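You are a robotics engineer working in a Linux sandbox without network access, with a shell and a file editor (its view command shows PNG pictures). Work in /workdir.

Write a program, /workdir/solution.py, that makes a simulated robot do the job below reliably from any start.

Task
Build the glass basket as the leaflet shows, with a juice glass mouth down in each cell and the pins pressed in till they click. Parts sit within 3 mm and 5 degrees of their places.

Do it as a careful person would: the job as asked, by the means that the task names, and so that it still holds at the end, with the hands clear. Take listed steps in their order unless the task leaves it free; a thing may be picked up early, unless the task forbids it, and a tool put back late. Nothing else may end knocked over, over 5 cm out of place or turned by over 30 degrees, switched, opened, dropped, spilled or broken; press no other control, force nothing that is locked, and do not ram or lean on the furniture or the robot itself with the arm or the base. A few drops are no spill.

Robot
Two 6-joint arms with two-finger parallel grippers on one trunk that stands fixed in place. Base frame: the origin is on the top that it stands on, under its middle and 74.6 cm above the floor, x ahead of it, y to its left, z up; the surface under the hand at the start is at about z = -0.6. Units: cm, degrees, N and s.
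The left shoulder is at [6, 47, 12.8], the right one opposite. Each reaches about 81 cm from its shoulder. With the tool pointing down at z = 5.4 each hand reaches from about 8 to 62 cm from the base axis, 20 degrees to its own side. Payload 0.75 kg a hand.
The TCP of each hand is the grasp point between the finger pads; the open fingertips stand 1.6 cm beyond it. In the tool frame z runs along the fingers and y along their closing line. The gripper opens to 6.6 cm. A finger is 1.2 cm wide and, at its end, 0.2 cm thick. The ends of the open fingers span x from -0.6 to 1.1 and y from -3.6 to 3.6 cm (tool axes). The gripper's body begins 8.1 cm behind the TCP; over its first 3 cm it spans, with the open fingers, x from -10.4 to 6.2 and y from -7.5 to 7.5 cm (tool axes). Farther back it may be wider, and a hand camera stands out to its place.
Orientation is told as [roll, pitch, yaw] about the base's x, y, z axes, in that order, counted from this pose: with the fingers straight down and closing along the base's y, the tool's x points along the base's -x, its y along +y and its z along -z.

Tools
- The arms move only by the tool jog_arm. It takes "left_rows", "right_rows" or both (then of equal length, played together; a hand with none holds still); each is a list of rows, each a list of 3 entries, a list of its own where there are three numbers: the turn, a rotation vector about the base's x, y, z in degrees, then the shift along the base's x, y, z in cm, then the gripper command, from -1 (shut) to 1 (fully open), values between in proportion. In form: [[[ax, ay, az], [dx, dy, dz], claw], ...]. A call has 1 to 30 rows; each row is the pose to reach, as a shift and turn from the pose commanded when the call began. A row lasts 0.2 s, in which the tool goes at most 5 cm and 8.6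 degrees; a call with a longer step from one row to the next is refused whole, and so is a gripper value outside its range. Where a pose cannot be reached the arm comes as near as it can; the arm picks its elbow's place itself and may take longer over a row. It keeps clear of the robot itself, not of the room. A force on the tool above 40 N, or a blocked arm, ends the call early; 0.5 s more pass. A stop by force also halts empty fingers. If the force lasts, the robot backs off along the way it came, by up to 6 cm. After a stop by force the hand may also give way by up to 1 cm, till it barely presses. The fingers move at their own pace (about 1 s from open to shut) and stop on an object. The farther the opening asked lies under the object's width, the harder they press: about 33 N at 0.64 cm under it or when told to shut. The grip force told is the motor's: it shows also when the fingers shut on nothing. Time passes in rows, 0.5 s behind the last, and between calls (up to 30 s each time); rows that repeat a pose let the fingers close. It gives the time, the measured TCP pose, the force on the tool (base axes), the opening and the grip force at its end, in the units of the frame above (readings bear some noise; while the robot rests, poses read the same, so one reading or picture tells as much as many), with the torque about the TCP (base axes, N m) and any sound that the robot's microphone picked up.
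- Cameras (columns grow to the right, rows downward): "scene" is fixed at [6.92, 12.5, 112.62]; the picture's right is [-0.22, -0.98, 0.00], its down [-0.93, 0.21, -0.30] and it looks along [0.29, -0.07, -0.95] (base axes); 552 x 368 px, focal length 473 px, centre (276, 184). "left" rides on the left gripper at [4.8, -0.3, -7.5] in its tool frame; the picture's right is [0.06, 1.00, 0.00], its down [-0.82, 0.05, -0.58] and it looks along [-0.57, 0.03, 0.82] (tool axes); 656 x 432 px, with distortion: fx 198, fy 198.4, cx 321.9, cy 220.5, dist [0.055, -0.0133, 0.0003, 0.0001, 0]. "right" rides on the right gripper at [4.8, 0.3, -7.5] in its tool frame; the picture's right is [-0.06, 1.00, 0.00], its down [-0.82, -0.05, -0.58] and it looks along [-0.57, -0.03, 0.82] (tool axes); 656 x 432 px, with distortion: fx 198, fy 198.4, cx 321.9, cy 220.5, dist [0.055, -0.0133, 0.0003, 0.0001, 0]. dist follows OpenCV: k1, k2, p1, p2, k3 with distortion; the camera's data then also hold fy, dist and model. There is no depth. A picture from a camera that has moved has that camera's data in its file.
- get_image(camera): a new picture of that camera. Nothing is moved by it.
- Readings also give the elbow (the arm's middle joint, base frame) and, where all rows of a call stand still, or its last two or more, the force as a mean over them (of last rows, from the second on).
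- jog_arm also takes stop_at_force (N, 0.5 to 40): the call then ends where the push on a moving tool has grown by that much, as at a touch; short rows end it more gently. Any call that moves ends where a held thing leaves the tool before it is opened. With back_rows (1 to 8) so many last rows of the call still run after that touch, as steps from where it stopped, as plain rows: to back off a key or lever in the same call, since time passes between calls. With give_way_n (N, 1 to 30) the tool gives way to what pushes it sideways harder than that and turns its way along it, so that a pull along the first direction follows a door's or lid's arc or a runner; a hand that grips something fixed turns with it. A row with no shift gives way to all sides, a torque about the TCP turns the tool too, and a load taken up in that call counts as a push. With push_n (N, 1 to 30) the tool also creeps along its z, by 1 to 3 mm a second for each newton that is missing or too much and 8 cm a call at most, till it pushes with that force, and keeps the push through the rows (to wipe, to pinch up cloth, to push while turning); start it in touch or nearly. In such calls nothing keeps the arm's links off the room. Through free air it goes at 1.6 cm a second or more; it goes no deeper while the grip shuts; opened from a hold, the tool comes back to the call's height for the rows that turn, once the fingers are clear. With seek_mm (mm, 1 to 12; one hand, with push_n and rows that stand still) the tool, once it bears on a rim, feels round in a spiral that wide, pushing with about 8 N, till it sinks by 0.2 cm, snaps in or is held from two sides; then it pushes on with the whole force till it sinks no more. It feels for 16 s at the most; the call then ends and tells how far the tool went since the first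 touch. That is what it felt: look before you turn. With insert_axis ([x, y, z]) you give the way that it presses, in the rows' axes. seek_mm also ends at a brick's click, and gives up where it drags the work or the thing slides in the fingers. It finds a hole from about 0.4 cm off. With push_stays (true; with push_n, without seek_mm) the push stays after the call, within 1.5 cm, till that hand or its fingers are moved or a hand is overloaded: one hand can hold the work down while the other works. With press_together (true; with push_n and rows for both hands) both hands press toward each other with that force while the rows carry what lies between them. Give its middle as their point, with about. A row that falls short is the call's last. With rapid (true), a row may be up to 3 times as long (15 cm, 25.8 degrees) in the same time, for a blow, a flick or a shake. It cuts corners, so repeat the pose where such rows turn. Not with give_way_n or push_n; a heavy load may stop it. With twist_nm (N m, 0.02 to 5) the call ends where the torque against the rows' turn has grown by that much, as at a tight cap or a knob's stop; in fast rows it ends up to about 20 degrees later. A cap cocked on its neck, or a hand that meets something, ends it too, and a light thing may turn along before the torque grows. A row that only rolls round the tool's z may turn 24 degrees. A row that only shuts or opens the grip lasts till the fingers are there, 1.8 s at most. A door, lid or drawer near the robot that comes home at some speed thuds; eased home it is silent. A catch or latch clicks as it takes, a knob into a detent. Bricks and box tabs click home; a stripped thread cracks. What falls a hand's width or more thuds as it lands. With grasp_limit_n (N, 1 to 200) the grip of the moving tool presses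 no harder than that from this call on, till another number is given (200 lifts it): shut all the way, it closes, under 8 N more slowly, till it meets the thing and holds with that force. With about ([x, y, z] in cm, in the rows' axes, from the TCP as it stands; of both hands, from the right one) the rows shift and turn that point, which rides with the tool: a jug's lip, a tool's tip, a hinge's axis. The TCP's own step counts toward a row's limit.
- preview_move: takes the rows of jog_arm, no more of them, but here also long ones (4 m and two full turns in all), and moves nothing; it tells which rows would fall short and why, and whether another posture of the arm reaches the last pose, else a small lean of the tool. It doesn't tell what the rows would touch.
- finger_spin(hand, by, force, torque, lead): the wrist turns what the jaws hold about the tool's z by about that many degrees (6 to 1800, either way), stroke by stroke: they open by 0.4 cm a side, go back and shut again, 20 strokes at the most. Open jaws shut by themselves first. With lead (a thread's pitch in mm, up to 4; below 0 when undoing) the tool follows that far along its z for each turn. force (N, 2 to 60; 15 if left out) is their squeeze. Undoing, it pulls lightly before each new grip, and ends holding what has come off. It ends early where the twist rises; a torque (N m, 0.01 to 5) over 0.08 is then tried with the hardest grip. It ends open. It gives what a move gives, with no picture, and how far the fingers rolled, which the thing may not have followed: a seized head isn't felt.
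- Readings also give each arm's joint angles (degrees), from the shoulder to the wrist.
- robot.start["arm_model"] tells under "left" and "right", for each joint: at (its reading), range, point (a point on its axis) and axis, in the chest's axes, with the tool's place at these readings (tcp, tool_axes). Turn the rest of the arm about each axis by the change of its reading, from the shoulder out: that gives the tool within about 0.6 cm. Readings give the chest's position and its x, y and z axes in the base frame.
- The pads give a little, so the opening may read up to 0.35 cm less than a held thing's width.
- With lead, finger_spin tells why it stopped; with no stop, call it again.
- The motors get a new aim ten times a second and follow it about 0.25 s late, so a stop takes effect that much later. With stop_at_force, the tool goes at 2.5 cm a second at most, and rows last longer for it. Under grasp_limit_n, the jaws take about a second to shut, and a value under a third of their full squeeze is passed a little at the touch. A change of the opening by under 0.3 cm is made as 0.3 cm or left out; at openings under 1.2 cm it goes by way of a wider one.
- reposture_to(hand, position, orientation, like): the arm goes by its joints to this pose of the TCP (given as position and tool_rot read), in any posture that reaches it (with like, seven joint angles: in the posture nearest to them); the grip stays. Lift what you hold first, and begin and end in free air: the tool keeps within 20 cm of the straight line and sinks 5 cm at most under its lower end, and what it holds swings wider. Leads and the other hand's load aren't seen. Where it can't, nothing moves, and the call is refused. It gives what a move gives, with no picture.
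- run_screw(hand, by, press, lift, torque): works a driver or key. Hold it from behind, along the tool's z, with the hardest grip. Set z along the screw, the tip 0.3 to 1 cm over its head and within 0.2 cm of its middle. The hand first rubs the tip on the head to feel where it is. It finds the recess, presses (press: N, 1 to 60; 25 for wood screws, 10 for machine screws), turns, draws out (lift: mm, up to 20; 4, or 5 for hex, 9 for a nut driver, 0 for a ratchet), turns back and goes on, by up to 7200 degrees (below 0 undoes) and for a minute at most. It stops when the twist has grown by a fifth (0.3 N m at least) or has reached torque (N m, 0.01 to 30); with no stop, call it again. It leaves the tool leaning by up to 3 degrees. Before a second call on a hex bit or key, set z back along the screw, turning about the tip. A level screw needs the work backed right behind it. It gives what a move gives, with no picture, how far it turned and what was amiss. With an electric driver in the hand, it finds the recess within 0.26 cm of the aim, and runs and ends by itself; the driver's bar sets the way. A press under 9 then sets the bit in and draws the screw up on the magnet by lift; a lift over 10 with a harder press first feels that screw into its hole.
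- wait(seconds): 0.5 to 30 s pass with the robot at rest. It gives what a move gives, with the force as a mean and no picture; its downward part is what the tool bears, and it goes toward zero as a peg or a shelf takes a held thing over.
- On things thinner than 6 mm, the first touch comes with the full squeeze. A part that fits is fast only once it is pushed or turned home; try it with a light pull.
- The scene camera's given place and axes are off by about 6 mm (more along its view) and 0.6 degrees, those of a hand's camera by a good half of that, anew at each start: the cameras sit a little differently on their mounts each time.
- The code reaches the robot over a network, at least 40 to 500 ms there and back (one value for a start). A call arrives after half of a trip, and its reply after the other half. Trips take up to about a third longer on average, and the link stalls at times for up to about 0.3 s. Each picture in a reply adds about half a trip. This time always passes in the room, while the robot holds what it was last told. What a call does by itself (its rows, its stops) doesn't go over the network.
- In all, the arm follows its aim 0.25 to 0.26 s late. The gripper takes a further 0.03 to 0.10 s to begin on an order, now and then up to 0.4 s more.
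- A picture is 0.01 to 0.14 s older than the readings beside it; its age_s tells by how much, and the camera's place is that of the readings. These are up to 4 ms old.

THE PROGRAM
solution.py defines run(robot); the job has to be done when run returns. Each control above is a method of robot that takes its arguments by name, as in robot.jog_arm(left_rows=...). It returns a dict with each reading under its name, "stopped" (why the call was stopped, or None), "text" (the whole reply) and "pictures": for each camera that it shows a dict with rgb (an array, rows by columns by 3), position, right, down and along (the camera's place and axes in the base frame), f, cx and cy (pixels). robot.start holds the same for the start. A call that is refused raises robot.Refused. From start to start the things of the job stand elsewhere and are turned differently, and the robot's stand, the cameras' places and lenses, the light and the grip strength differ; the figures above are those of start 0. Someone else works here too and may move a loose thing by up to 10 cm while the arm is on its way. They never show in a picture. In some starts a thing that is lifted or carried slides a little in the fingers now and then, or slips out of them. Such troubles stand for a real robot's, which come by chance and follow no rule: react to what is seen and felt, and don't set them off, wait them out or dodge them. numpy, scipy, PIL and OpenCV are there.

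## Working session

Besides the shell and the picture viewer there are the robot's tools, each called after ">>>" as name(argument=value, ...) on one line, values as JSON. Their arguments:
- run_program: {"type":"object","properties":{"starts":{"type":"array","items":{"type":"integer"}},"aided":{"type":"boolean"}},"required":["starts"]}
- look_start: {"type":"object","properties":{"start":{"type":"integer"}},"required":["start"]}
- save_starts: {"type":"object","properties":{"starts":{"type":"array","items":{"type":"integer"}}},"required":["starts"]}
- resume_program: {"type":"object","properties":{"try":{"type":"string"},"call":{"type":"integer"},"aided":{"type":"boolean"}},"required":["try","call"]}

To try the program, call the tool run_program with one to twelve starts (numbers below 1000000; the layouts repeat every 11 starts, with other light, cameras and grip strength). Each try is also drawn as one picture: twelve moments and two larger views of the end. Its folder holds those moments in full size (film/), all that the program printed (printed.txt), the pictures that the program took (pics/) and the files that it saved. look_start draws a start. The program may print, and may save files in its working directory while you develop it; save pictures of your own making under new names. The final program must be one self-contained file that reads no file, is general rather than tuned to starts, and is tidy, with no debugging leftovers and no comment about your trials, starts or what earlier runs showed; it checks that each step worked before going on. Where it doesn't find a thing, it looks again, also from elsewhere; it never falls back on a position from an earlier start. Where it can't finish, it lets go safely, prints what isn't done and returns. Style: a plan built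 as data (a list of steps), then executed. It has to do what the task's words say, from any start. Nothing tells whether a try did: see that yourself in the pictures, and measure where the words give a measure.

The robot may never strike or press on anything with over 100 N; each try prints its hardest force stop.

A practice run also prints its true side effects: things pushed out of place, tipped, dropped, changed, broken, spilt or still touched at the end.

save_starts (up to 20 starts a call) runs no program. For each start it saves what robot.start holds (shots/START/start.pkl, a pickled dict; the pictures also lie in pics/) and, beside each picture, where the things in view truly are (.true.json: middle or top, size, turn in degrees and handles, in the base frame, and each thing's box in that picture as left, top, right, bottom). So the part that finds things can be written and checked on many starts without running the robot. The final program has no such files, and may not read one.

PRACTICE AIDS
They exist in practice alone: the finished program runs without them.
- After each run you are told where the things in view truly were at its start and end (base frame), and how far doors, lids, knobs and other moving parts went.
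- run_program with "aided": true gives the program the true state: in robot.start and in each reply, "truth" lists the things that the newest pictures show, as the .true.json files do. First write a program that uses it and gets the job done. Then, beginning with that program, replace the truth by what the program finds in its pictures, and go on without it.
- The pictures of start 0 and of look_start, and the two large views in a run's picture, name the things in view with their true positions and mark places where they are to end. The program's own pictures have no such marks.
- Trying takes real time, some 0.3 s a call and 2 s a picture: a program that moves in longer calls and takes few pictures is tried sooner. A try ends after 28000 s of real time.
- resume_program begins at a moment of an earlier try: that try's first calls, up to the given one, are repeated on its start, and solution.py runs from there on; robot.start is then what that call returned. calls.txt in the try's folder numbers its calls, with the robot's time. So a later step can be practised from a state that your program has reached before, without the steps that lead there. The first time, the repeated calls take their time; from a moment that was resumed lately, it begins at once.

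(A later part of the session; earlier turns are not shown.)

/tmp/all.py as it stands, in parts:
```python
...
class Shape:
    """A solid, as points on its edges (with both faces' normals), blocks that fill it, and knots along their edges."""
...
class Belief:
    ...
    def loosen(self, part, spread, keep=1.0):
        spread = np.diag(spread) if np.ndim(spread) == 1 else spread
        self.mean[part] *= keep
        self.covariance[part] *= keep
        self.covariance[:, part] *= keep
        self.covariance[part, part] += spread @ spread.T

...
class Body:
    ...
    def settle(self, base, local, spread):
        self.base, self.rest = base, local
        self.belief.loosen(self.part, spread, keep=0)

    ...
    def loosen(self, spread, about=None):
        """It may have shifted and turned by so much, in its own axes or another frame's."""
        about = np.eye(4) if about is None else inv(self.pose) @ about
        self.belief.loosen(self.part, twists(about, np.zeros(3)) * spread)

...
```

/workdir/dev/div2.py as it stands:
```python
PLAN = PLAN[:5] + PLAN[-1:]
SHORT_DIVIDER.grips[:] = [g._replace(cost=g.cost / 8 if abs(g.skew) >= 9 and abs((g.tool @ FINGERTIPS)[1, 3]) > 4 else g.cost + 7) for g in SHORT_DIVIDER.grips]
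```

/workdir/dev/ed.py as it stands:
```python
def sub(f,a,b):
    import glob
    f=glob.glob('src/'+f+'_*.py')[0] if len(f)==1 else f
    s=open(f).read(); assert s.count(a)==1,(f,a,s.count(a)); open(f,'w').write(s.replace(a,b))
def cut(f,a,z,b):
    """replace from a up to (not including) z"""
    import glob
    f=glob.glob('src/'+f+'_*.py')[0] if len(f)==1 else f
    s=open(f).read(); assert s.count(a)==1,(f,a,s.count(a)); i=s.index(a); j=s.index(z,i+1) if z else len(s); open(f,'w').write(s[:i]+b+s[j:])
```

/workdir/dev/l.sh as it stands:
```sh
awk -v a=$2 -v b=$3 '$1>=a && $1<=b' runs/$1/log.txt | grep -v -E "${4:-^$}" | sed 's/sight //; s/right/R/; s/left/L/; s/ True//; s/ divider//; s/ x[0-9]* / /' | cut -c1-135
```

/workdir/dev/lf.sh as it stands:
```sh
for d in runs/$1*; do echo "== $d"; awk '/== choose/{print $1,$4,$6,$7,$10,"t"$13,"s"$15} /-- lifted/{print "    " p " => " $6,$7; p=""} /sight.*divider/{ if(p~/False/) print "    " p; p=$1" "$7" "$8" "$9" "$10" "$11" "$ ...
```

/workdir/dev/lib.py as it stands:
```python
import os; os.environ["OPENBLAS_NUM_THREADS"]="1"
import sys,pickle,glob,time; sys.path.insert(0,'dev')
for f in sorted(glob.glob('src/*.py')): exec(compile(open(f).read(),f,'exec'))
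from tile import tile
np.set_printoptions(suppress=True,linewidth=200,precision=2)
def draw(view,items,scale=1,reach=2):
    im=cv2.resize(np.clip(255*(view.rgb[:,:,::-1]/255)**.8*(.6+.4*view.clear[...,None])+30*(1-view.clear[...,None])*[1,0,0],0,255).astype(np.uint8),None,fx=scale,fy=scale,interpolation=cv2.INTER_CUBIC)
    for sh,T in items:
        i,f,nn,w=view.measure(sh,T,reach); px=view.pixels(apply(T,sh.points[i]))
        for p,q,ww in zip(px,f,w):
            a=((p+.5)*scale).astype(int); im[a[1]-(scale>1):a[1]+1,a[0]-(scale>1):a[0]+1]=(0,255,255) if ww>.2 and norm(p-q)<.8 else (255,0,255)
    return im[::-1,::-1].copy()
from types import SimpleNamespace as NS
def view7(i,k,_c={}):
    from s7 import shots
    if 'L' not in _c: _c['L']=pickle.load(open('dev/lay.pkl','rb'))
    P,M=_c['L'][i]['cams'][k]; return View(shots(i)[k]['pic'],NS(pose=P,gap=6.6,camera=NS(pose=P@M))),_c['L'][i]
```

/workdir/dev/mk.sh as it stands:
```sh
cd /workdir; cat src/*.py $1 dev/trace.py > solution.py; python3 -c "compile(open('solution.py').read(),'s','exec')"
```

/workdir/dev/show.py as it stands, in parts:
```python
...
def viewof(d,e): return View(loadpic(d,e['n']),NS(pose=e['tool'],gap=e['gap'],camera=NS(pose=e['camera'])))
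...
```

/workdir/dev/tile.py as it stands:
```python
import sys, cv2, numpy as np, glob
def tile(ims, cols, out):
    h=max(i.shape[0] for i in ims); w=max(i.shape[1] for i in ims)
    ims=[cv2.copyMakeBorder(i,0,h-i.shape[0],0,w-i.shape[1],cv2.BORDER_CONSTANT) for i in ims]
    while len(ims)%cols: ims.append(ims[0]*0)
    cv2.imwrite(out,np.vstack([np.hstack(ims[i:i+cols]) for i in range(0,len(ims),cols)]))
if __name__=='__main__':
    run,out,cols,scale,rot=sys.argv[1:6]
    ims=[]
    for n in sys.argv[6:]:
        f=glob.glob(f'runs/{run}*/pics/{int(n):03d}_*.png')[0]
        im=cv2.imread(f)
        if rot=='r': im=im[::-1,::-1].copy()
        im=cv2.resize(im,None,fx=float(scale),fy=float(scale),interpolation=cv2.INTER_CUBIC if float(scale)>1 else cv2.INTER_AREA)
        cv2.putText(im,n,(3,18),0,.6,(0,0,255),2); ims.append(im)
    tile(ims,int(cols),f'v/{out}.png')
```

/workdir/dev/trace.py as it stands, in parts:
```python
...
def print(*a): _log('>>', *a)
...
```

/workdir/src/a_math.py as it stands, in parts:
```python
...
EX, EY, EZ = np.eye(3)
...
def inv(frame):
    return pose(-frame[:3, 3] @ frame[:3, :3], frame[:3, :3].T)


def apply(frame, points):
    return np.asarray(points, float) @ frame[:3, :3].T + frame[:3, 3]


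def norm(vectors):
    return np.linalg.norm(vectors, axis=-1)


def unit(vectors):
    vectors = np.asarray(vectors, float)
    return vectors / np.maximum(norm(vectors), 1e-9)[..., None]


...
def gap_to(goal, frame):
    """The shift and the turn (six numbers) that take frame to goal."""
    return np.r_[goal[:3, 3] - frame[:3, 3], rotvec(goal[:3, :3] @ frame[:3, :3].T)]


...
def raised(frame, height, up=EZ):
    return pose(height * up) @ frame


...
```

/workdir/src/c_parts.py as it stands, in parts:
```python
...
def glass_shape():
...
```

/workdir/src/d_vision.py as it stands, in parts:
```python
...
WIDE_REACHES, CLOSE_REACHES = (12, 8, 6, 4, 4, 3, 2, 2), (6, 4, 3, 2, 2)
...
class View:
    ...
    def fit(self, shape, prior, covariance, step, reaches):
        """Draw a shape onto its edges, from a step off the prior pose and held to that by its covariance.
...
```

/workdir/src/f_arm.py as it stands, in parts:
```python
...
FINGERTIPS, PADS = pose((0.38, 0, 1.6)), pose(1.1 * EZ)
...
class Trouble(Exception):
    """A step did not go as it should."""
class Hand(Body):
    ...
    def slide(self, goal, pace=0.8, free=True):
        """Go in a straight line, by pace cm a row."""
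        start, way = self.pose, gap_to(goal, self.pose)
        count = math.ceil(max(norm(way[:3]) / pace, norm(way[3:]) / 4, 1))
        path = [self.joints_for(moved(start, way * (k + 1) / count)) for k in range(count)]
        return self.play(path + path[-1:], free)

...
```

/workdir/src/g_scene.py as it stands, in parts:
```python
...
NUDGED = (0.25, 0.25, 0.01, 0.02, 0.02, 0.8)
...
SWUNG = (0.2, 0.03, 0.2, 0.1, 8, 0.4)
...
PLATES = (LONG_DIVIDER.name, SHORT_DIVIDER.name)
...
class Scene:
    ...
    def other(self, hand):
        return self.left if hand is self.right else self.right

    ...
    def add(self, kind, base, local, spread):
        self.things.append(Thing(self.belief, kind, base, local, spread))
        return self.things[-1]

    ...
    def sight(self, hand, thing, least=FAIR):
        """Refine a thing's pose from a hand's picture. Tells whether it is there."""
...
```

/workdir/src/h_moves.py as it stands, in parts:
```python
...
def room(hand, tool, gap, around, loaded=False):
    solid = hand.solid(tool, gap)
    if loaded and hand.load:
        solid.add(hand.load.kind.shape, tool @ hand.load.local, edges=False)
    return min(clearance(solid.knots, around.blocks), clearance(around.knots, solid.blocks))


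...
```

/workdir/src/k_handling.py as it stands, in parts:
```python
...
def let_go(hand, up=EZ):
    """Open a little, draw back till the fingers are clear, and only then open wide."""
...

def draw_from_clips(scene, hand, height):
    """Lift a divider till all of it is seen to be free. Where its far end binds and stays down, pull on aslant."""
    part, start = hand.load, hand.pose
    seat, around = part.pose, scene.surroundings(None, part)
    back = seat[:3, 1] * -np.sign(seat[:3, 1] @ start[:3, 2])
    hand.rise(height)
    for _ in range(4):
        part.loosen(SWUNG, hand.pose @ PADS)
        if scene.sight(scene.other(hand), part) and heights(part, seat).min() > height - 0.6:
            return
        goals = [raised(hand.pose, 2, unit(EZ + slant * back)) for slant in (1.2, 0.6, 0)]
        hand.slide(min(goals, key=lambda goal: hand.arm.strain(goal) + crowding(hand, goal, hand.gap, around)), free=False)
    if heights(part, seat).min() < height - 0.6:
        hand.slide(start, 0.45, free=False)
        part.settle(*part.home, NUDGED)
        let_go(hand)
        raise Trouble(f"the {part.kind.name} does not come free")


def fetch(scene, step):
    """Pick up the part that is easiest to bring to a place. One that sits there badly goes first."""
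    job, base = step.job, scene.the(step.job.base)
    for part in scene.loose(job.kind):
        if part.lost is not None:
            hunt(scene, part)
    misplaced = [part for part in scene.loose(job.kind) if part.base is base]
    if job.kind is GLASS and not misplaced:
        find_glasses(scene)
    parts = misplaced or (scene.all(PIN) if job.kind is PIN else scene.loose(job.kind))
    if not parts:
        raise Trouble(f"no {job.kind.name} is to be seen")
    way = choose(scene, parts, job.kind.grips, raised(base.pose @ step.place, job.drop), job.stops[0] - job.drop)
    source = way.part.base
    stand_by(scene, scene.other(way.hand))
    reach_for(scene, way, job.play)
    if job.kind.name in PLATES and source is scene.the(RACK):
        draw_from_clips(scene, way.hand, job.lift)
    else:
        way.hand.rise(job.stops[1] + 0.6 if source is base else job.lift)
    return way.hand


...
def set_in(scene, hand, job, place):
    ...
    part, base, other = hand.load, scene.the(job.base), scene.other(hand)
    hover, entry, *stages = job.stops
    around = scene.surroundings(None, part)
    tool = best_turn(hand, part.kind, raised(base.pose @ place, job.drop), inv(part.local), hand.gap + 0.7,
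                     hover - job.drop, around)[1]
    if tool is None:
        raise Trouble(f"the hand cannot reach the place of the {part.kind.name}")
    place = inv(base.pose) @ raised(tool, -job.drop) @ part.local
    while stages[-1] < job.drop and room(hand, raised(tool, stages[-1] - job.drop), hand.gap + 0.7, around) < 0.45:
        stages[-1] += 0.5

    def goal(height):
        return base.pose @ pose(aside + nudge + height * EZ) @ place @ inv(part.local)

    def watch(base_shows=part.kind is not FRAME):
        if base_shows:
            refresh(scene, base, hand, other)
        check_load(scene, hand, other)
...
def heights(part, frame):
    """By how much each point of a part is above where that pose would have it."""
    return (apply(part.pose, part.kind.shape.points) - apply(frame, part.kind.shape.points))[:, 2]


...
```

```bash
cd /workdir && sh dev/l.sh 031_start51 90 104 'pic|lifted' | head -12; echo; sh dev/l.sh 031_start51 132 199 'L pic.* basket' | head -100
```

```text
90 slide L [56.6 5.84 5.99] off [-.02 .04 -.06 .02 .12 .16] F [2.5 -1.7 2.4] gap 1.65
91 grip L 0 0.4 24.9 moved [-.06 .08 -.26 .19 .68 .75]
92 slide L [56.5 5.97 9.06] off [-.43 -.33 -1.14 .84 1.33 -.22] F [2.8 -2.8 -7.8] gap 0.31
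93 slide L [56.5 5.97 10.6] off [-.57 -.68 -1.08 .86 1.08 -.52] F [1.6 -3.2 -8.5] gap 0.31
94 slide L [56.5 5.97 11.6] off [-.73 -.76 -1.07 .8 1.27 -.92] F [-.7 -1.6 -7.7] gap 0.31
96 slide L [56 6.73 11.8] off [-.63 -.7 -1.25 .73 1.54 .14] F [17.4 -12.7 -4.8] gap 0.31
98 slide L [55.6 7.55 11.8] off [-.47 -.78 -1.19 .73 1.72 -.16] F [13.9 -10.7 -3.9] gap 0.31
100 slide L [55.3 8.3 11.9] off [-.07 -.19 -.34 .52 .88 0] F [3.6 -1.7 -3.5] gap 0.31
102 slide L [55.4 9.63 12.8] off [.15 .07 -.08 .29 .36 .12] F [12.1 -5.9 -.2] gap 0.31
103 slide L [56.5 5.97 5.66] off [1.19 1.22 2.92 -1.29 -1.57 .89] F [-6.9 10.8 21.3] gap 0.55
104 grip L 1.45 1.45 0.0 moved [-1.43 -1.58 -2.88 1.26 1.42 -1.17]

132 R pic132 short 0.87 n181 [.01 -0 -0 -.71 -.46 -.53] at [56.4 5.56 12.2]
132 -- lifted short 3.52 9.2
134 travel L [29.8 10.1 14] off [-.16 -.66 .56 -.98 -.12 .11] q [-77 6 116 65 53 -105]
135 R pic135 basket 0.71 n665 [.15 -.08 .06 .09 -.05 -.25] at [33 5.49 6.67]
136 L pic136 basket 0.64 n414 [-.03 .05 .02 -.03 .12 -.11] at [33 5.52 6.67]
136 R pic135 short 0.82 n214 [-.13 .08 -.22 -.51 -.04 .23] at [33.5 8.74 14.7]
137 slide L [30 9.95 12.8] off [-.1 -.2 .22 -.41 .15 .1] F [-.9 -3 2.5] gap 0.29
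138 R pic138 basket 0.82 n617 [0 0 -0 .01 -.01 -.02] at [33 5.52 6.67]
139 L pic139 basket 0.49 n394 [-.02 .02 .02 .01 -.03 .04] at [33 5.53 6.68]
139 R pic138 short 0.83 n211 [-.03 .01 -.01 -.13 .06 -.06] at [33.8 9.06 13.2]
140 slide L [30.1 9.94 12.2] off [.02 -.22 .05 .03 .13 -.07] F [-.4 -1 .9] gap 0.29
141 slide L [30.1 9.94 12.2] off [.06 -.11 .15 -.32 -.29 -.09] F [.7 -6.2 -1.3] gap 0.29
142 slide L [30.1 9.94 12.2] off [.03 .11 -.01 .27 .07 .05] F [.1 -5.9 -2.7] gap 0.29
143 slide L [30.1 9.94 12.2] off [.02 .11 -.02 .21 .09 -.03] F [-.3 -1.1 -1.4] gap 0.29
144 slide L [30 9.94 11.4] off [-.06 .08 -.02 -.05 .09 .34] F [.2 -.8 3] gap 0.29
145 slide L [30 9.94 10.5] off [-.06 .14 -.04 .26 .05 .13] F [.6 -1 2.2] gap 0.31
146 slide L [30 9.94 9.69] off [-.06 .14 -.12 .1 -.06 .07] F [-.4 -.4 1.9] gap 0.31
147 R pic147 basket 0.76 n656 [0 0 -0 .01 .01 .01] at [33 5.53 6.68]
148 L pic148 basket 0.63 n283 [-.04 .01 -.01 -.07 -.07 -.01] at [33 5.55 6.67]
148 R pic147 short 0.89 n180 [-.07 -.02 .01 .53 .01 -.27] at [33.8 9.4 9.73]
148 -- riding short -0.31 [-.07 .11 -.34 .66 .02 -.26]
149 slide L [30.1 9.96 9.1] off [-.01 .13 -.12 .33 -.07 -.26] F [-.7 .9 1.9] gap 0.31
150 slide L [30.1 9.96 8.28] off [-.01 .15 -.08 .3 .07 -.14] F [.4 .6 2.7] gap 0.31
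151 slide L [30.1 9.96 7.47] off [.01 .19 -.14 .17 .03 -.01] F [-.9 -.3 2.4] gap 0.31
152 R pic152 basket 0.70 n638 [.01 -0 -0 0 0 -.01] at [33 5.55 6.67]
153 L pic153 basket 0.66 n230 [-0 -.02 0 .05 .06 .07] at [33 5.54 6.68]
153 R pic152 short 0.89 n153 [-.02 -.02 -0 .15 -.16 -.1] at [33.8 9.47 7.47]
153 -- riding short -0.38 [-0 .19 -.41 .25 -.18 -.19]
154 grip L 1.21 0.79 0.1 moved [-.04 -.1 .1 .03 -.41 -.34]
155 slide L [30.1 10.1 12] off [-.03 .06 -.12 -.09 -.06 -.06] F [.5 .3 -4.4] gap 0.79
156 grip L 6.6 0.81 0.1 moved [-.05 .04 -.05 .16 .16 -.04]
157 R pic157 basket 0.62 n632 [.04 -.04 0 0 .01 .05] at [33 5.49 6.68]
158 L pic158 basket False 0.18 n388 [.06 -.05 .13 -.27 -.17 .15] at [33 5.49 6.68]
158 R pic157 short 0.76 n179 [.13 .14 4.02 1.58 1.11 -.55] at [34 9.37 9.9]
158 ++ placed short [.09 .17 4.02 1.31 1.42 -.55]
158 -- riding short 3.82 [.13 .14 3.57 1.58 1.11 -.55]
158 ?? TROUBLE the short does not sit R
158 >> Trouble with 'set in the L short': the short divider does not sit R
160 travel L [45 22.5 28.7] off [.7 .63 -.34 1.3 1.28 .98] q [-16 15 67 -36 93 78]
161 travel R [26.5 -1.8 29] off [.31 .11 -.21 -.22 -.13 .14] q [68 10 69 -8 76 26]
162 R pic162 basket 0.88 n871 [-.05 .03 .01 .08 .11 -.02] at [33 5.5 6.67]
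162 seek R pic162 basket 0.88 n871 [-.05 .03 .01 .08 .11 -.02] at [33 5.5 6.67]
163 travel R [16 -10.5 30.7] off [-.1 -.1 .12 .06 .14 -.15] q [75 -19 102 0 62 8]
164 travel R [26.5 -1.8 29] off [.07 .12 -.03 .01 .06 .45] q [69 10 69 -8 76 26]
165 R pic165 basket 0.87 n872 [.01 0 -.01 .04 .03 -.03] at [33 5.48 6.67]
165 seek R pic165 basket 0.87 n872 [.01 0 -.01 .04 .03 -.03] at [33 5.48 6.67]
166 travel R [16 -10.5 30.7] off [-.04 -.16 .03 .17 -.08 -.16] q [75 -20 102 0 62 8]
166 == choose short 0.9 L tip [0 -4.7 -1.64] tilt 10 skew -9 from [34 9.36 9.89]
167 travel L [29.5 10.4 14.3] off [.43 .49 .72 -.77 -1.65 .23] q [-57 6 98 1 63 -43]
168 L pic168 basket 0.44 n708 [-.02 .08 -.02 -.09 .06 .03] at [33 5.57 6.65]
168 L pic168 short 0.48 n176 [.1 .22 .25 -7.22 3.49 3.95] at [34.1 9.68 10.1]
169 grip L 1.6 0.88 0.0 moved [-.58 -.32 -.07 -0 .41 -.62]
170 slide L [29.5 10.5 12.9] off [-.29 -.08 .09 .13 .07 -.15] F [1.4 .2 7.4] gap 0.88
171 slide L [29.5 10.5 12.9] off [-.51 -.1 -.58 .44 .92 -.14] F [-.1 .7 2.6] gap 1.58
172 slide L [29.5 10.5 12.9] off [-.13 -.06 -.08 -.06 .12 -.08] F [.3 -.5 -3.2] gap 1.58
173 slide L [29.5 10.5 10.4] off [-.14 -.05 .07 -.21 -.04 -.23] F [-.1 -2.8 2.5] gap 1.54
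174 slide L [29.5 10.5 10.4] off [-.16 .03 .02 .24 .16 -.08] F [-3.4 4 -1.5] gap 1.54
175 slide L [29.5 10.5 10.4] off [.21 -.04 .02 -.29 -.33 .36] F [-.6 0 1.7] gap 1.58
176 slide L [29.5 10.5 10.4] off [.03 .01 .02 -.07 .13 -.12] F [-.7 1.1 -.6] gap 1.56
177 grip L 0 0.4 24.9 moved [.09 .13 -.01 .22 .05 .03]
178 slide L [29.7 10.7 17.5] off [.18 .15 -.26 .39 .3 .36] F [.9 -.6 -4.3] gap 0.35
179 travel L [29.5 10.3 14.4] off [0 .04 .01 .18 .21 -.31] q [-60 11 92 7 71 -48]
180 R pic180 basket 0.61 n709 [-.07 .04 .02 -.01 -.07 -.09] at [32.9 5.6 6.64]
181 L pic181 basket 0.55 n666 [-.06 .1 -.02 -.03 .03 -0] at [32.9 5.67 6.64]
181 R pic180 short 0.74 n240 [-1.46 .38 -.09 2.86 13.1 .4] at [32.4 9.66 14.3]
182 slide L [30.8 10 13.8] off [-.13 -.07 -.08 -.01 .24 -.35] F [3.1 -7.4 -.7] gap 0.35
183 slide L [30.8 10 12.4] off [-.12 -.03 -.02 .29 -.02 -.52] F [.2 -1.6 2.4] gap 0.35
184 R pic184 basket 0.78 n674 [0 .01 -0 -0 -.02 0] at [32.9 5.68 6.64]
185 L pic185 basket 0.53 n446 [.02 .01 .03 .03 -.05 -.11] at [32.9 5.68 6.65]
185 R pic184 short 0.78 n237 [.01 -0 -.01 -0 .4 0] at [33.6 9.34 12.9]
186 slide L [30.8 10 11.8] off [-.1 -0 -.08 -.01 .2 -.01] F [.3 -.5 3.3] gap 0.35
187 slide L [30.8 10 11.8] off [-.08 -.02 -.16 .14 .06 .27] F [-2.3 5 -1.5] gap 0.35
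188 slide L [30.8 10 11.8] off [-.04 -.05 .2 -.32 -.24 -.19] F [1.1 -5.6 -.8] gap 0.35
189 slide L [30.8 10 11.8] off [-.04 -.03 .02 -.09 -.09 -.01] F [-1.7 -.5 .3] gap 0.35
190 slide L [30.8 10 10.9] off [.01 .03 .1 -.01 -.1 .11] F [-1.8 -1.5 3.7] gap 0.35
191 slide L [30.8 10 10.1] off [.08 .06 .07 .17 -.13 .07] F [-.2 .3 3.3] gap 0.35
192 slide L [30.8 10 9.23] off [.16 .06 .57 -.14 -.56 -.22] F [-2.4 1 13.8] gap 0.35
193 R pic193 basket 0.78 n714 [.23 -.11 -.01 -.01 .01 -.06] at [33.1 5.57 6.65]
194 L pic194 basket 0.62 n366 [.02 .01 -.03 .01 .05 .08] at [33.1 5.58 6.64]
194 R pic193 short 0.79 n216 [.01 .03 -.01 -.16 .77 .33] at [33.9 9.49 10.4]
194 -- riding short 0.39 [-.07 .17 .37 -.27 .14 .14]
195 slide L [31.1 9.92 8.55] off [.19 -.11 1.27 -1.03 -.88 -.28] F [-6.5 7.2 18.4] gap 0.33
196 R pic196 basket 0.76 n711 [.29 -.3 -0 -0 .01 -.31] at [33.4 5.28 6.64]
197 L pic197 basket 0.62 n367 [-.01 -.01 .02 .01 0 -.04] at [33.4 5.27 6.65]
197 R pic196 short 0.79 n219 [.04 .02 -.03 .04 .89 .19] at [34.2 9.24 10.4]
197 -- riding short 4.63 [-.08 .23 4.59 -.97 .01 .27]
198 slide L [31.3 9.83 13.7] off [0 .32 -1.05 1.67 1.03 .04] F [.1 -1 -10.5] gap 0.33
199 R pic199 basket False 0.40 n680 [.55 1.29 0 -.02 0 -1.11] at [33.4 5.27 6.65]
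199 seek R pic199 basket False 0.42 n660 [.56 1.3 -0 -.01 -0 -1.14] at [33.4 5.27 6.65]
199 ?? TROUBLE the basket is not where it was
199 >> Trouble with 'set in the L short': the basket is not where it was
```

```bash
cd /workdir && python3 dev/show.py 031_start51 2 2 r152:200,120,528,380 r157:200,120,528,380 r153:164,100,492,360 r158:164,100,492,360; sh dev/l.sh 031_start44 150 190 'basket' | head -50
```

```text
151 travel R [26.3 3.26 11.1] off [-.41 .38 -.18 .27 .17 .24] q [86 39 69 -53 77 107]
153 L pic152 short 0.85 n223 [.2 -.07 -.3 1.35 4.61 -.08] at [33 2.62 12.8]
154 slide R [26.3 3.32 9.42] off [-.22 .07 .02 .1 .32 -.01] F [.4 .7 1.7] gap 0.26
156 L pic155 short 0.88 n223 [-0 -.04 -.05 .5 .2 -.17] at [32.9 2.37 12.2]
157 slide R [26.3 3.32 8.83] off [-.1 -.01 -.18 -.22 .19 .24] F [-.2 2.4 .6] gap 0.26
158 slide R [26.3 3.32 8.83] off [-0 -.04 -.04 -.02 .06 -.02] F [-.6 -8.6 -1.1] gap 0.26
159 slide R [26.3 3.33 7.98] off [.05 .04 .17 .4 -.14 -.15] F [.7 1.5 1.9] gap 0.26
160 slide R [26.3 3.33 7.13] off [.11 .04 .13 .19 -.12 .02] F [-1.8 1.4 2.6] gap 0.26
161 slide R [26.3 3.33 6.28] off [.06 -.06 .17 .13 .17 .16] F [0 1.5 1] gap 0.26
163 L pic162 short 0.85 n192 [-.06 -.01 -.04 -.06 -.19 -.12] at [33.1 2.34 9.25]
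163 -- riding short -0.13 [-.04 -.23 -.14 .02 -.1 .43]
164 slide R [26.4 3.53 5.78] off [.01 -.11 .42 .25 -.04 .07] F [-2.1 -9.3 3.6] gap 0.26
165 slide R [26.4 3.54 4.96] off [.16 .19 1.24 -.05 -.58 .73] F [-3.4 -12.2 12.9] gap 0.3
167 L pic166 short 0.88 n188 [.02 .01 -.04 -.27 -.01 -.13] at [33.3 2.85 9.12]
167 -- riding short 2.08 [-.04 -.07 1.92 -.49 -.92 .83]
168 slide R [26.5 3.71 11] off [.12 -.16 .09 .13 .18 .11] F [.2 1 -3.6] gap 0.26
170 L pic169 short 0.89 n225 [.06 -.05 .01 .42 1.07 -.15] at [33.4 2.65 13.8]
171 slide R [26.5 3.96 9.41] off [.01 .08 .07 .12 -0 -.15] F [-.7 -9 -.6] gap 0.26
173 L pic172 short 0.88 n220 [.01 -.02 -.04 .31 .07 -.1] at [33.3 3 12.3]
174 slide R [26.4 3.97 8.84] off [.04 .09 -.05 .35 .15 -.26] F [.3 1.2 1.4] gap 0.26
175 slide R [26.4 3.97 7.99] off [.03 -.06 .04 -.29 -.18 .21] F [-.4 2.8 3] gap 0.26
176 slide R [26.4 3.97 7.14] off [.08 -.06 .37 -.33 -.5 .31] F [.4 .2 4.1] gap 0.26
177 slide R [26.4 3.98 6.29] off [.09 -.02 .38 -.25 -.75 .29] F [-.7 .6 4.3] gap 0.26
179 L pic178 short 0.88 n195 [-.42 .01 .46 -.35 -4.71 .01] at [32.9 3.07 9.96]
179 -- riding short 1.48 [-.43 .01 .56 -.56 -5.27 .57]
180 slide R [26.5 3.98 10.9] off [-.06 -0 -0 -.37 -.14 -.14] F [0 1.2 -4.7] gap 0.26
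182 L pic181 short 0.88 n224 [-.01 -.01 .08 .05 -.23 0] at [32.8 3.1 14.4]
183 slide R [26.6 3.9 9.44] off [.12 .02 .1 -.05 -.23 .17] F [-.3 3.9 -3.8] gap 0.26
185 L pic184 short 0.87 n219 [.04 -.01 -.06 -.04 .14 -.11] at [33.4 2.94 12.4]
186 slide R [26.5 3.91 8.89] off [.02 -.05 -.03 .35 .16 -.14] F [-.2 1.7 1.9] gap 0.26
187 slide R [26.5 3.91 8.04] off [-.04 -.11 -.2 -.37 .24 -.1] F [-.1 -2.9 1.4] gap 0.26
188 slide R [26.5 3.92 7.19] off [-.02 -.03 -.04 -.13 .19 -.08] F [-.5 .9 1.4] gap 0.26
189 slide R [26.5 3.92 6.34] off [-.03 -.04 .07 -.14 .06 -.07] F [.1 1.1 1.9] gap 0.26
```

View /workdir/v/a.png

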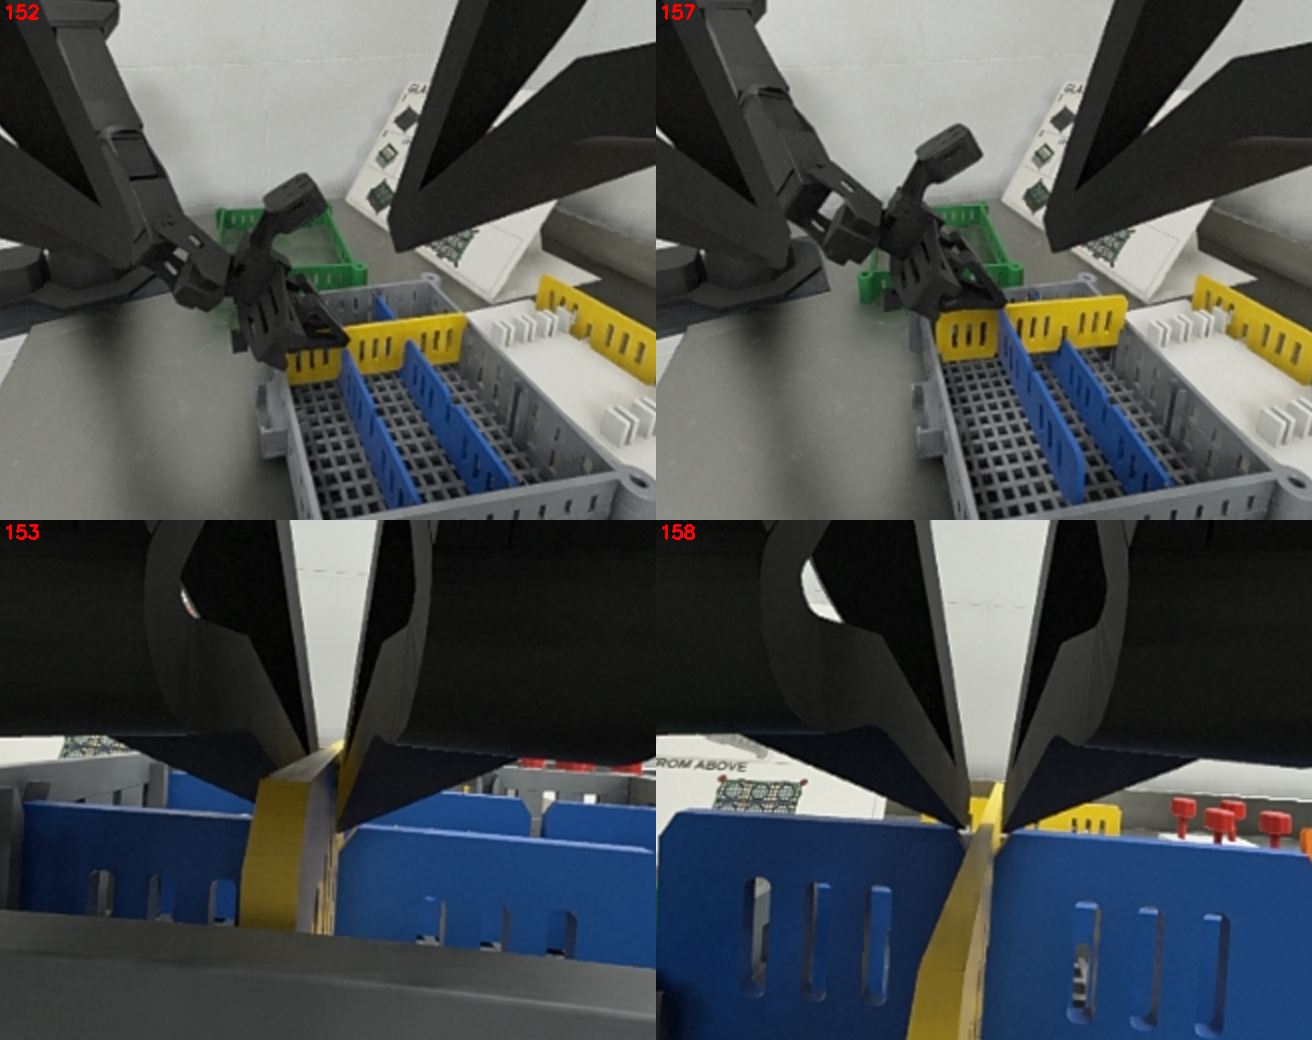

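```bash
cd /workdir; cat > /tmp/e4.py <<'EOF'
import sys; sys.path.insert(0,'dev')
from ed import *
cut('k','def draw_from_clips','def fetch(','''def draw_from_clips(scene, hand, height):
    """Lift a divider till all of it is seen to be free: its far end may bind and stay down."""
    part, seat, start = hand.load, hand.load.pose, hand.pose
    for pulls, rise in enumerate((height, 2, 2, 2)):
        hand.rise(rise)
        part.loosen(SWUNG, hand.pose @ PADS)
        if (scene.sight(scene.other(hand), part) or pulls) and heights(part, seat).min() > height - 0.6:
            return
    hand.slide(raised(start, height), 0.45, free=False)
    part.settle(*part.home, NUDGED)
    let_go(hand)
    raise Trouble(f"the {part.kind.name} does not come free")


''')
sub('k','''    while stages[-1] < job.drop and room(hand, raised(tool, stages[-1] - job.drop), hand.gap + 0.7, around) < 0.45:
''','''    highest = job.drop + 1.5 * (part.kind.name in PLATES)  # more, in case it has shifted in the fingers
    while stages[-1] < highest and room(hand, raised(tool, stages[-1] - job.drop), hand.gap + 0.7, around) < 0.45:
''')
EOF
python3 /tmp/e4.py; grep -n -A16 'def draw_from' src/k_handling.py | tail -6; for f in runs/029*/log.txt; do awk '/== choose/{k=$4; s=$7 $10 "t" $13} /slide/{z=$6} /grip/&&$4>1.1&&$4<1.35&&(k=="long"||k=="short"){printf "%s %s z%s | ", k, s, p} /sight.*divider/{p=$NF}' $f; echo; done
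```

```text
85-    raise Trouble(f"the {part.kind.name} does not come free")
86-
87-
88-def fetch(scene, step):
89-    """Pick up the part that is easiest to bring to a place. One that sits there badly goes first."""
90-    job, base = step.job, scene.the(step.job.base)
long left-1.2t30 z5.49] | long left-5.6t30 z5.5] | short right-7t30 z6.37] | short right-7t38 z7.13] | 
long left-1.2t20 z6.04] | long left-1.2t20 z5.95] | short left-1.2t30 z7.17] | short left-7t30 z6.94] | 
long left-5.6t30 z6.06] | long right-1.2t30 z5.62] | short right-1.2t30 z6.93] | short right-1.2t38 z7.63] | 
long left0t20 z5.28] | long left-1.2t20 z5.34] | short left-1.2t30 z7.02] | short left.6t38 z6.13] | 
long left-1.2t20 z5.9] | long left-1.2t30 z5.86] | short left-4.7t30 z5.81] | short left.6t46 z7.61] | 
long left-1.2t30 z6.05] | long left-1.2t30 z6.14] | short right-7t30 z7.51] | short left-7t38 z7.52] | 
long left-1.2t20 z5.72] | long left-1.2t30 z5.7] | short left-1.2t30 z6.95] | short left-1.2t38 z7.35] | 
long left-1.2t30 z5.96] | long left-5.6t30 z6.05] | short left-7t38 z7.57] | short right-7t38 z7.57] | 
long left0t20 z6.12] | long left0t20 z6.21] | short left-1.2t20 z7.44] | short left.6t30 z6.29] | 
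long left-1.2t20 z5.73] | long left-1.2t30 z5.6] | 
long left-1.2t20 z5.28] | long left-1.2t20 z5.24] | short left-1.2t30 z6.54] | short left.6t38 z5.67] | 
```

```bash
cd /workdir && sed -i 's/abs(g.skew) >= 9/abs(g.skew) == 6/' dev/div2.py; sh dev/mk.sh dev/div2.py
```

```text
(no output)
```

>>> run_program(starts=[53,51,49,44])

```text
start 53: the program ran to its end; ended at 242 s after 168 calls; force stops 0; side effects: none; picture: runs/032_start53/film.png
truly, at the start (base frame, cm): 
truly, at the end (base frame, cm): 
built 6 / 6 troubles 0

start 51: the program ran to its end; ended at 283 s after 158 calls; force stops 0; side effects: none; picture: runs/032_start51/film.png
truly, at the start (base frame, cm): 
truly, at the end (base frame, cm): 
built 6 / 6 troubles 0

start 49: the program ran to its end; ended at 245 s after 170 calls; force stops 0; side effects: none; picture: runs/032_start49/film.png
truly, at the start (base frame, cm): 
truly, at the end (base frame, cm): 
built 6 / 6 troubles 0

start 44: the program ran to its end; ended at 272 s after 166 calls; force stops 0; side effects: none; picture: runs/032_start44/film.png
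truly, at the start (base frame, cm): 
truly, at the end (base frame, cm): 
built 6 / 6 troubles 0
```

```bash
cd /workdir && sh dev/lf.sh 032 | grep -v -E '=> 3\.[0-9]+ 3\.| long ' | head -70; cat > dev/rel.sh <<'EOF'
for f in runs/$1*/log.txt; do awk '/== choose/{k=$4; s=$7 $10 "t" $13} /grip/&&$4>1.1&&$4<1.35&&(k=="long"||k=="short"){z=p} /sight.*divider/{p=$NF} /placed.*divider/{printf "%s %.1f | ", s, z-p}' $f; echo; done
EOF
sh dev/rel.sh 032
```

```text
== runs/032_start44
87 short 0.9 right -4.7 t30 s-6
    99 True 0.63 n165 x8 [.05 .41 -.82 -13.8 -.46 -.61] => 1.15 6.08
    101 True 0.68 n171 x8 [-0 .14 .2 2.03 -.03 .1] => 3.28 7.56
125 short 1.1 right -7 t38 s-6
    140 True 0.73 n186 x8 [.06 .25 -.54 -10 -.24 -.58] => 3.39 7.0
== runs/032_start49
92 short 0.8 right -4.7 t30 s-6
    104 True 0.70 n168 x8 [.01 -.19 -1.11 -12.3 -.95 -.21] => 1.33 5.72
    106 True 0.82 n170 x1 [.03 .22 .3 1.98 .4 -.27] => 3.88 7.63
130 short 1.0 left -7 t38 s6
    141 True 0.78 n236 x8 [.13 -.03 -1.76 11.4 .3 .7] => 0.87 4.85
    143 True 0.80 n240 x8 [0 .02 .07 -.49 -.15 -.15] => 2.8 6.62
    145 True 0.81 n229 x1 [.02 .02 .02 -.08 -.1 -.06] => 4.73 8.48
== runs/032_start51
85 short 1.2 left -7 t38 s6
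    95 True 0.87 n218 x8 [.17 -.08 -2.31 17.6 -2.58 1.27] => -0.4 5.94
    97 True 0.87 n218 x1 [.01 .01 -.28 1.81 -.76 -.28] => 0.7 7.77
    99 True 0.85 n232 x1 [-.01 -.03 -.03 .05 -.48 -.3] => 2.87 9.96
121 short 1.0 right -7 t38 s-6
    133 True 0.93 n169 x1 [.08 -.16 -1.62 -13.3 1.64 -.84] => 1.51 6.22
    135 True 0.98 n152 x1 [.04 .13 .15 1.12 .03 .06] => 3.92 8.19
== runs/032_start53
86 short 0.8 left -4.7 t30 s6
    99 True 0.85 n191 x8 [.04 -.25 -1.23 14.2 -2.25 .68] => 1.11 6.2
    101 True 0.86 n195 x1 [-.04 -.03 .02 -.95 -.33 -.74] => 3.39 8.18
128 short 1.0 right -7 t38 s-6
    139 True 0.92 n167 x8 [.08 -.29 -2.02 -14.3 1.73 -.97] => 1.27 6.39
    141 True 0.98 n155 x1 [.02 .15 .2 1.39 .05 .1] => 3.59 8.24
left-1.2t30 0.1 | left-5.6t30 0.2 | right-4.7t30 0.8 | right-7t38 2.7 | 
left-1.2t30 0.1 | left-1.2t30 0.2 | right-4.7t30 0.2 | left-7t38 1.1 | 
left-1.2t30 0.1 | left-5.6t30 0.2 | left-7t38 2.2 | right-7t38 2.1 | 
left-1.2t20 0.1 | left-1.2t30 0.2 | left-4.7t30 0.4 | right-7t38 1.9 | 
```

```bash
cd /workdir; cat > dev/g5.py <<'EOF'
from lib import *
import re
V=lambda s:[np.array([float(x) for x in m.split()]) for m in re.findall(r'\[([-\d. e]+)\]',s)]
TR={}
for l in sum((open(f).readlines() for f in glob.glob('dev/truth*.txt')),[]):
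    v=[float(x) for x in l.split()]; c=np.array(v[1:3]); a=np.radians(v[3]); G=(np.array(v[4:]).reshape(-1,2)-c)@np.array([[np.cos(a),-np.sin(a)],[np.sin(a),np.cos(a)]]); P=np.array([6.66,7.66]); cell=np.round(G/P); off=G-cell*P
    TR[int(v[0])]=off[np.lexsort((-cell[:,0],-cell[:,1]))]
A=[];B=[];C=[]
for f in sorted(sum((glob.glob(f'runs/{r}*/log.txt') for r in sys.argv[1:]),[])):
    s=int(f.split('start')[1].split('/')[0]); rows=[]; c=False
    for l in open(f):
        if '++ centre' in l: c=True
        if '++ placed glass' in l:
            if c: rows[-1].append(V(l)[0][:2]); C.append([len(rows)-1,*rows[-1][-2],*rows[-1][-1]])
            else: rows.append([V(l)[0][:2]])
            c=False
    if len(rows)!=9: continue
    A.append([r[0] for r in rows])
    if s in TR: B.append([[*r[-1],*t] for r,t in zip(rows,TR[s])])
A=np.array(A);B=np.array(B);C=np.array(C)
print('first placement mean\n',A.mean(0).T,'\nsd\n',A.std(0).T)
E=B[...,2:]-B[...,:2]; print('truth-measured mean\n',E.mean(0).T,'\nsd\n',E.std(0).T)
print('per run L',E[:,:3].mean(1).T,'\nR',E[:,3:].mean(1).T)
print('true radius pct',np.percentile(norm(B[...,2:]),[50,75,90,95,100]),'measured',np.percentile(norm(B[...,:2]),[50,75,90,100]))
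print('centre',len(C),'after: mean',C[C[:,0]>2][:,3:].mean(0),'sd',C[:,3:].std(0),np.percentile(norm(C[:,3:]),[25,50,75,100]))
EOF
python3 dev/g5.py 025 029
```

```text
first placement mean
 [[-0.   -0.01 -0.04  0.08  0.02  0.04  0.08  0.07  0.07]
 [-0.03 -0.02 -0.    0.06  0.08  0.07  0.03  0.09  0.07]] 
sd
 [[0.11 0.12 0.11 0.09 0.11 0.1  0.09 0.12 0.1 ]
 [0.07 0.09 0.13 0.11 0.13 0.15 0.1  0.11 0.1 ]]
truth-measured mean
 [[ 0.06  0.04  0.07  0.05  0.03  0.03  0.02 -0.04 -0.  ]
 [-0.05 -0.06 -0.06  0.03  0.04  0.01  0.04  0.03  0.05]] 
sd
 [[0.06 0.05 0.07 0.04 0.02 0.05 0.05 0.04 0.05]
 [0.03 0.02 0.05 0.06 0.02 0.03 0.05 0.04 0.03]]
per run L [[ 0.09  0.    0.12  0.06  0.1  -0.03  0.14  0.    0.02  0.03]
 [-0.09 -0.05 -0.03 -0.09 -0.04 -0.05 -0.05 -0.05 -0.06 -0.07]] 
R [[ 0.01  0.02 -0.03  0.04 -0.    0.02  0.    0.03 -0.01  0.04]
 [ 0.03  0.04  0.04  0.01  0.03  0.04 -0.01  0.05  0.04  0.04]]
true radius pct [0.16 0.2  0.28 0.29 0.32] measured [0.14 0.18 0.21 0.25]
centre 23 after: mean [0.07 0.07] sd [0.1  0.11] [0.1  0.14 0.18 0.33]
```

```bash
cd /workdir && cat > dev/g6.py <<'EOF'
from show import *
import lib
D=[]
for d in sorted(glob.glob('runs/029*')):
    if '53' in d: continue
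    F=pickle.load(open(d+'/trace.pkl','rb'))['fits']; L=open(d+'/log.txt').readlines()
    ns=[int(a.split('pic')[1].split()[0]) for a,b in zip(L,L[1:]) if '++ placed glass' in b]
    for n in ns[::2]:
        e=[e for e in F if e['n']==n and e['kind']=='glass'][-1]; D.append((e,viewof(d,e)))
ref=None
for H,RB,RM in [(9,2.3,2.7),(9.1,2.3,2.7),(9.2,2.3,2.7),(9.3,2.3,2.7),(9.2,2.35,2.7),(9.1,2.35,2.7),(9,2.35,2.7),(9.2,2.3,2.75),(9.2,2.3,2.65),(9.2,2.25,2.7),(9.1,2.35,2.75),(9,2.4,2.7)]:
    lib.GLASS_HEIGHT,lib.GLASS_BASE,lib.GLASS_MOUTH=H,RB,RM; g=glass_shape(); R=[]
    for e,v in D:
        P=raised(e['prior'],H-9); sh=Shape().add(g).add(NS(blocks=e['blocks'],knots=np.zeros((0,3))),inv(P),edges=False)
        f=v.fit(sh,P,e['doubt'],gap_to(e['pose'],P),CLOSE_REACHES); h=-unit(e['tool'][:3,0]*(1,1,0))
        R.append([f.score,apply(f.pose,-4.5*EZ)@h-apply(e['pose'],-4.5*EZ)@h,f.step[2]])
    R=np.array(R); print(H,RB,RM,'score %.3f along %.3f z %.3f'%tuple(R.mean(0)),R.std(0))
EOF
python3 dev/g6.py
```

```text
9 2.3 2.7 score 0.798 along 0.000 z 0.191 [0.05 0.   0.04]
9.1 2.3 2.7 score 0.792 along -0.002 z 0.106 [0.05 0.01 0.04]
9.2 2.3 2.7 score 0.781 along -0.007 z 0.024 [0.05 0.02 0.04]
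9.3 2.3 2.7 score 0.766 along -0.020 z -0.051 [0.05 0.03 0.05]
9.2 2.35 2.7 score 0.759 along 0.041 z -0.097 [0.05 0.02 0.05]
9.1 2.35 2.7 score 0.774 along 0.045 z -0.017 [0.05 0.01 0.04]
9 2.35 2.7 score 0.786 along 0.047 z 0.068 [0.05 0.01 0.04]
9.2 2.3 2.75 score 0.796 along 0.024 z 0.020 [0.05 0.01 0.04]
9.2 2.3 2.65 score 0.742 along -0.041 z 0.038 [0.05 0.02 0.05]
9.2 2.25 2.7 score 0.771 along -0.057 z 0.153 [0.05 0.02 0.05]
9.1 2.35 2.75 score 0.800 along 0.077 z -0.025 [0.05 0.01 0.04]
9 2.4 2.7 score 0.741 along 0.084 z -0.038 [0.05 0.02 0.05]
```

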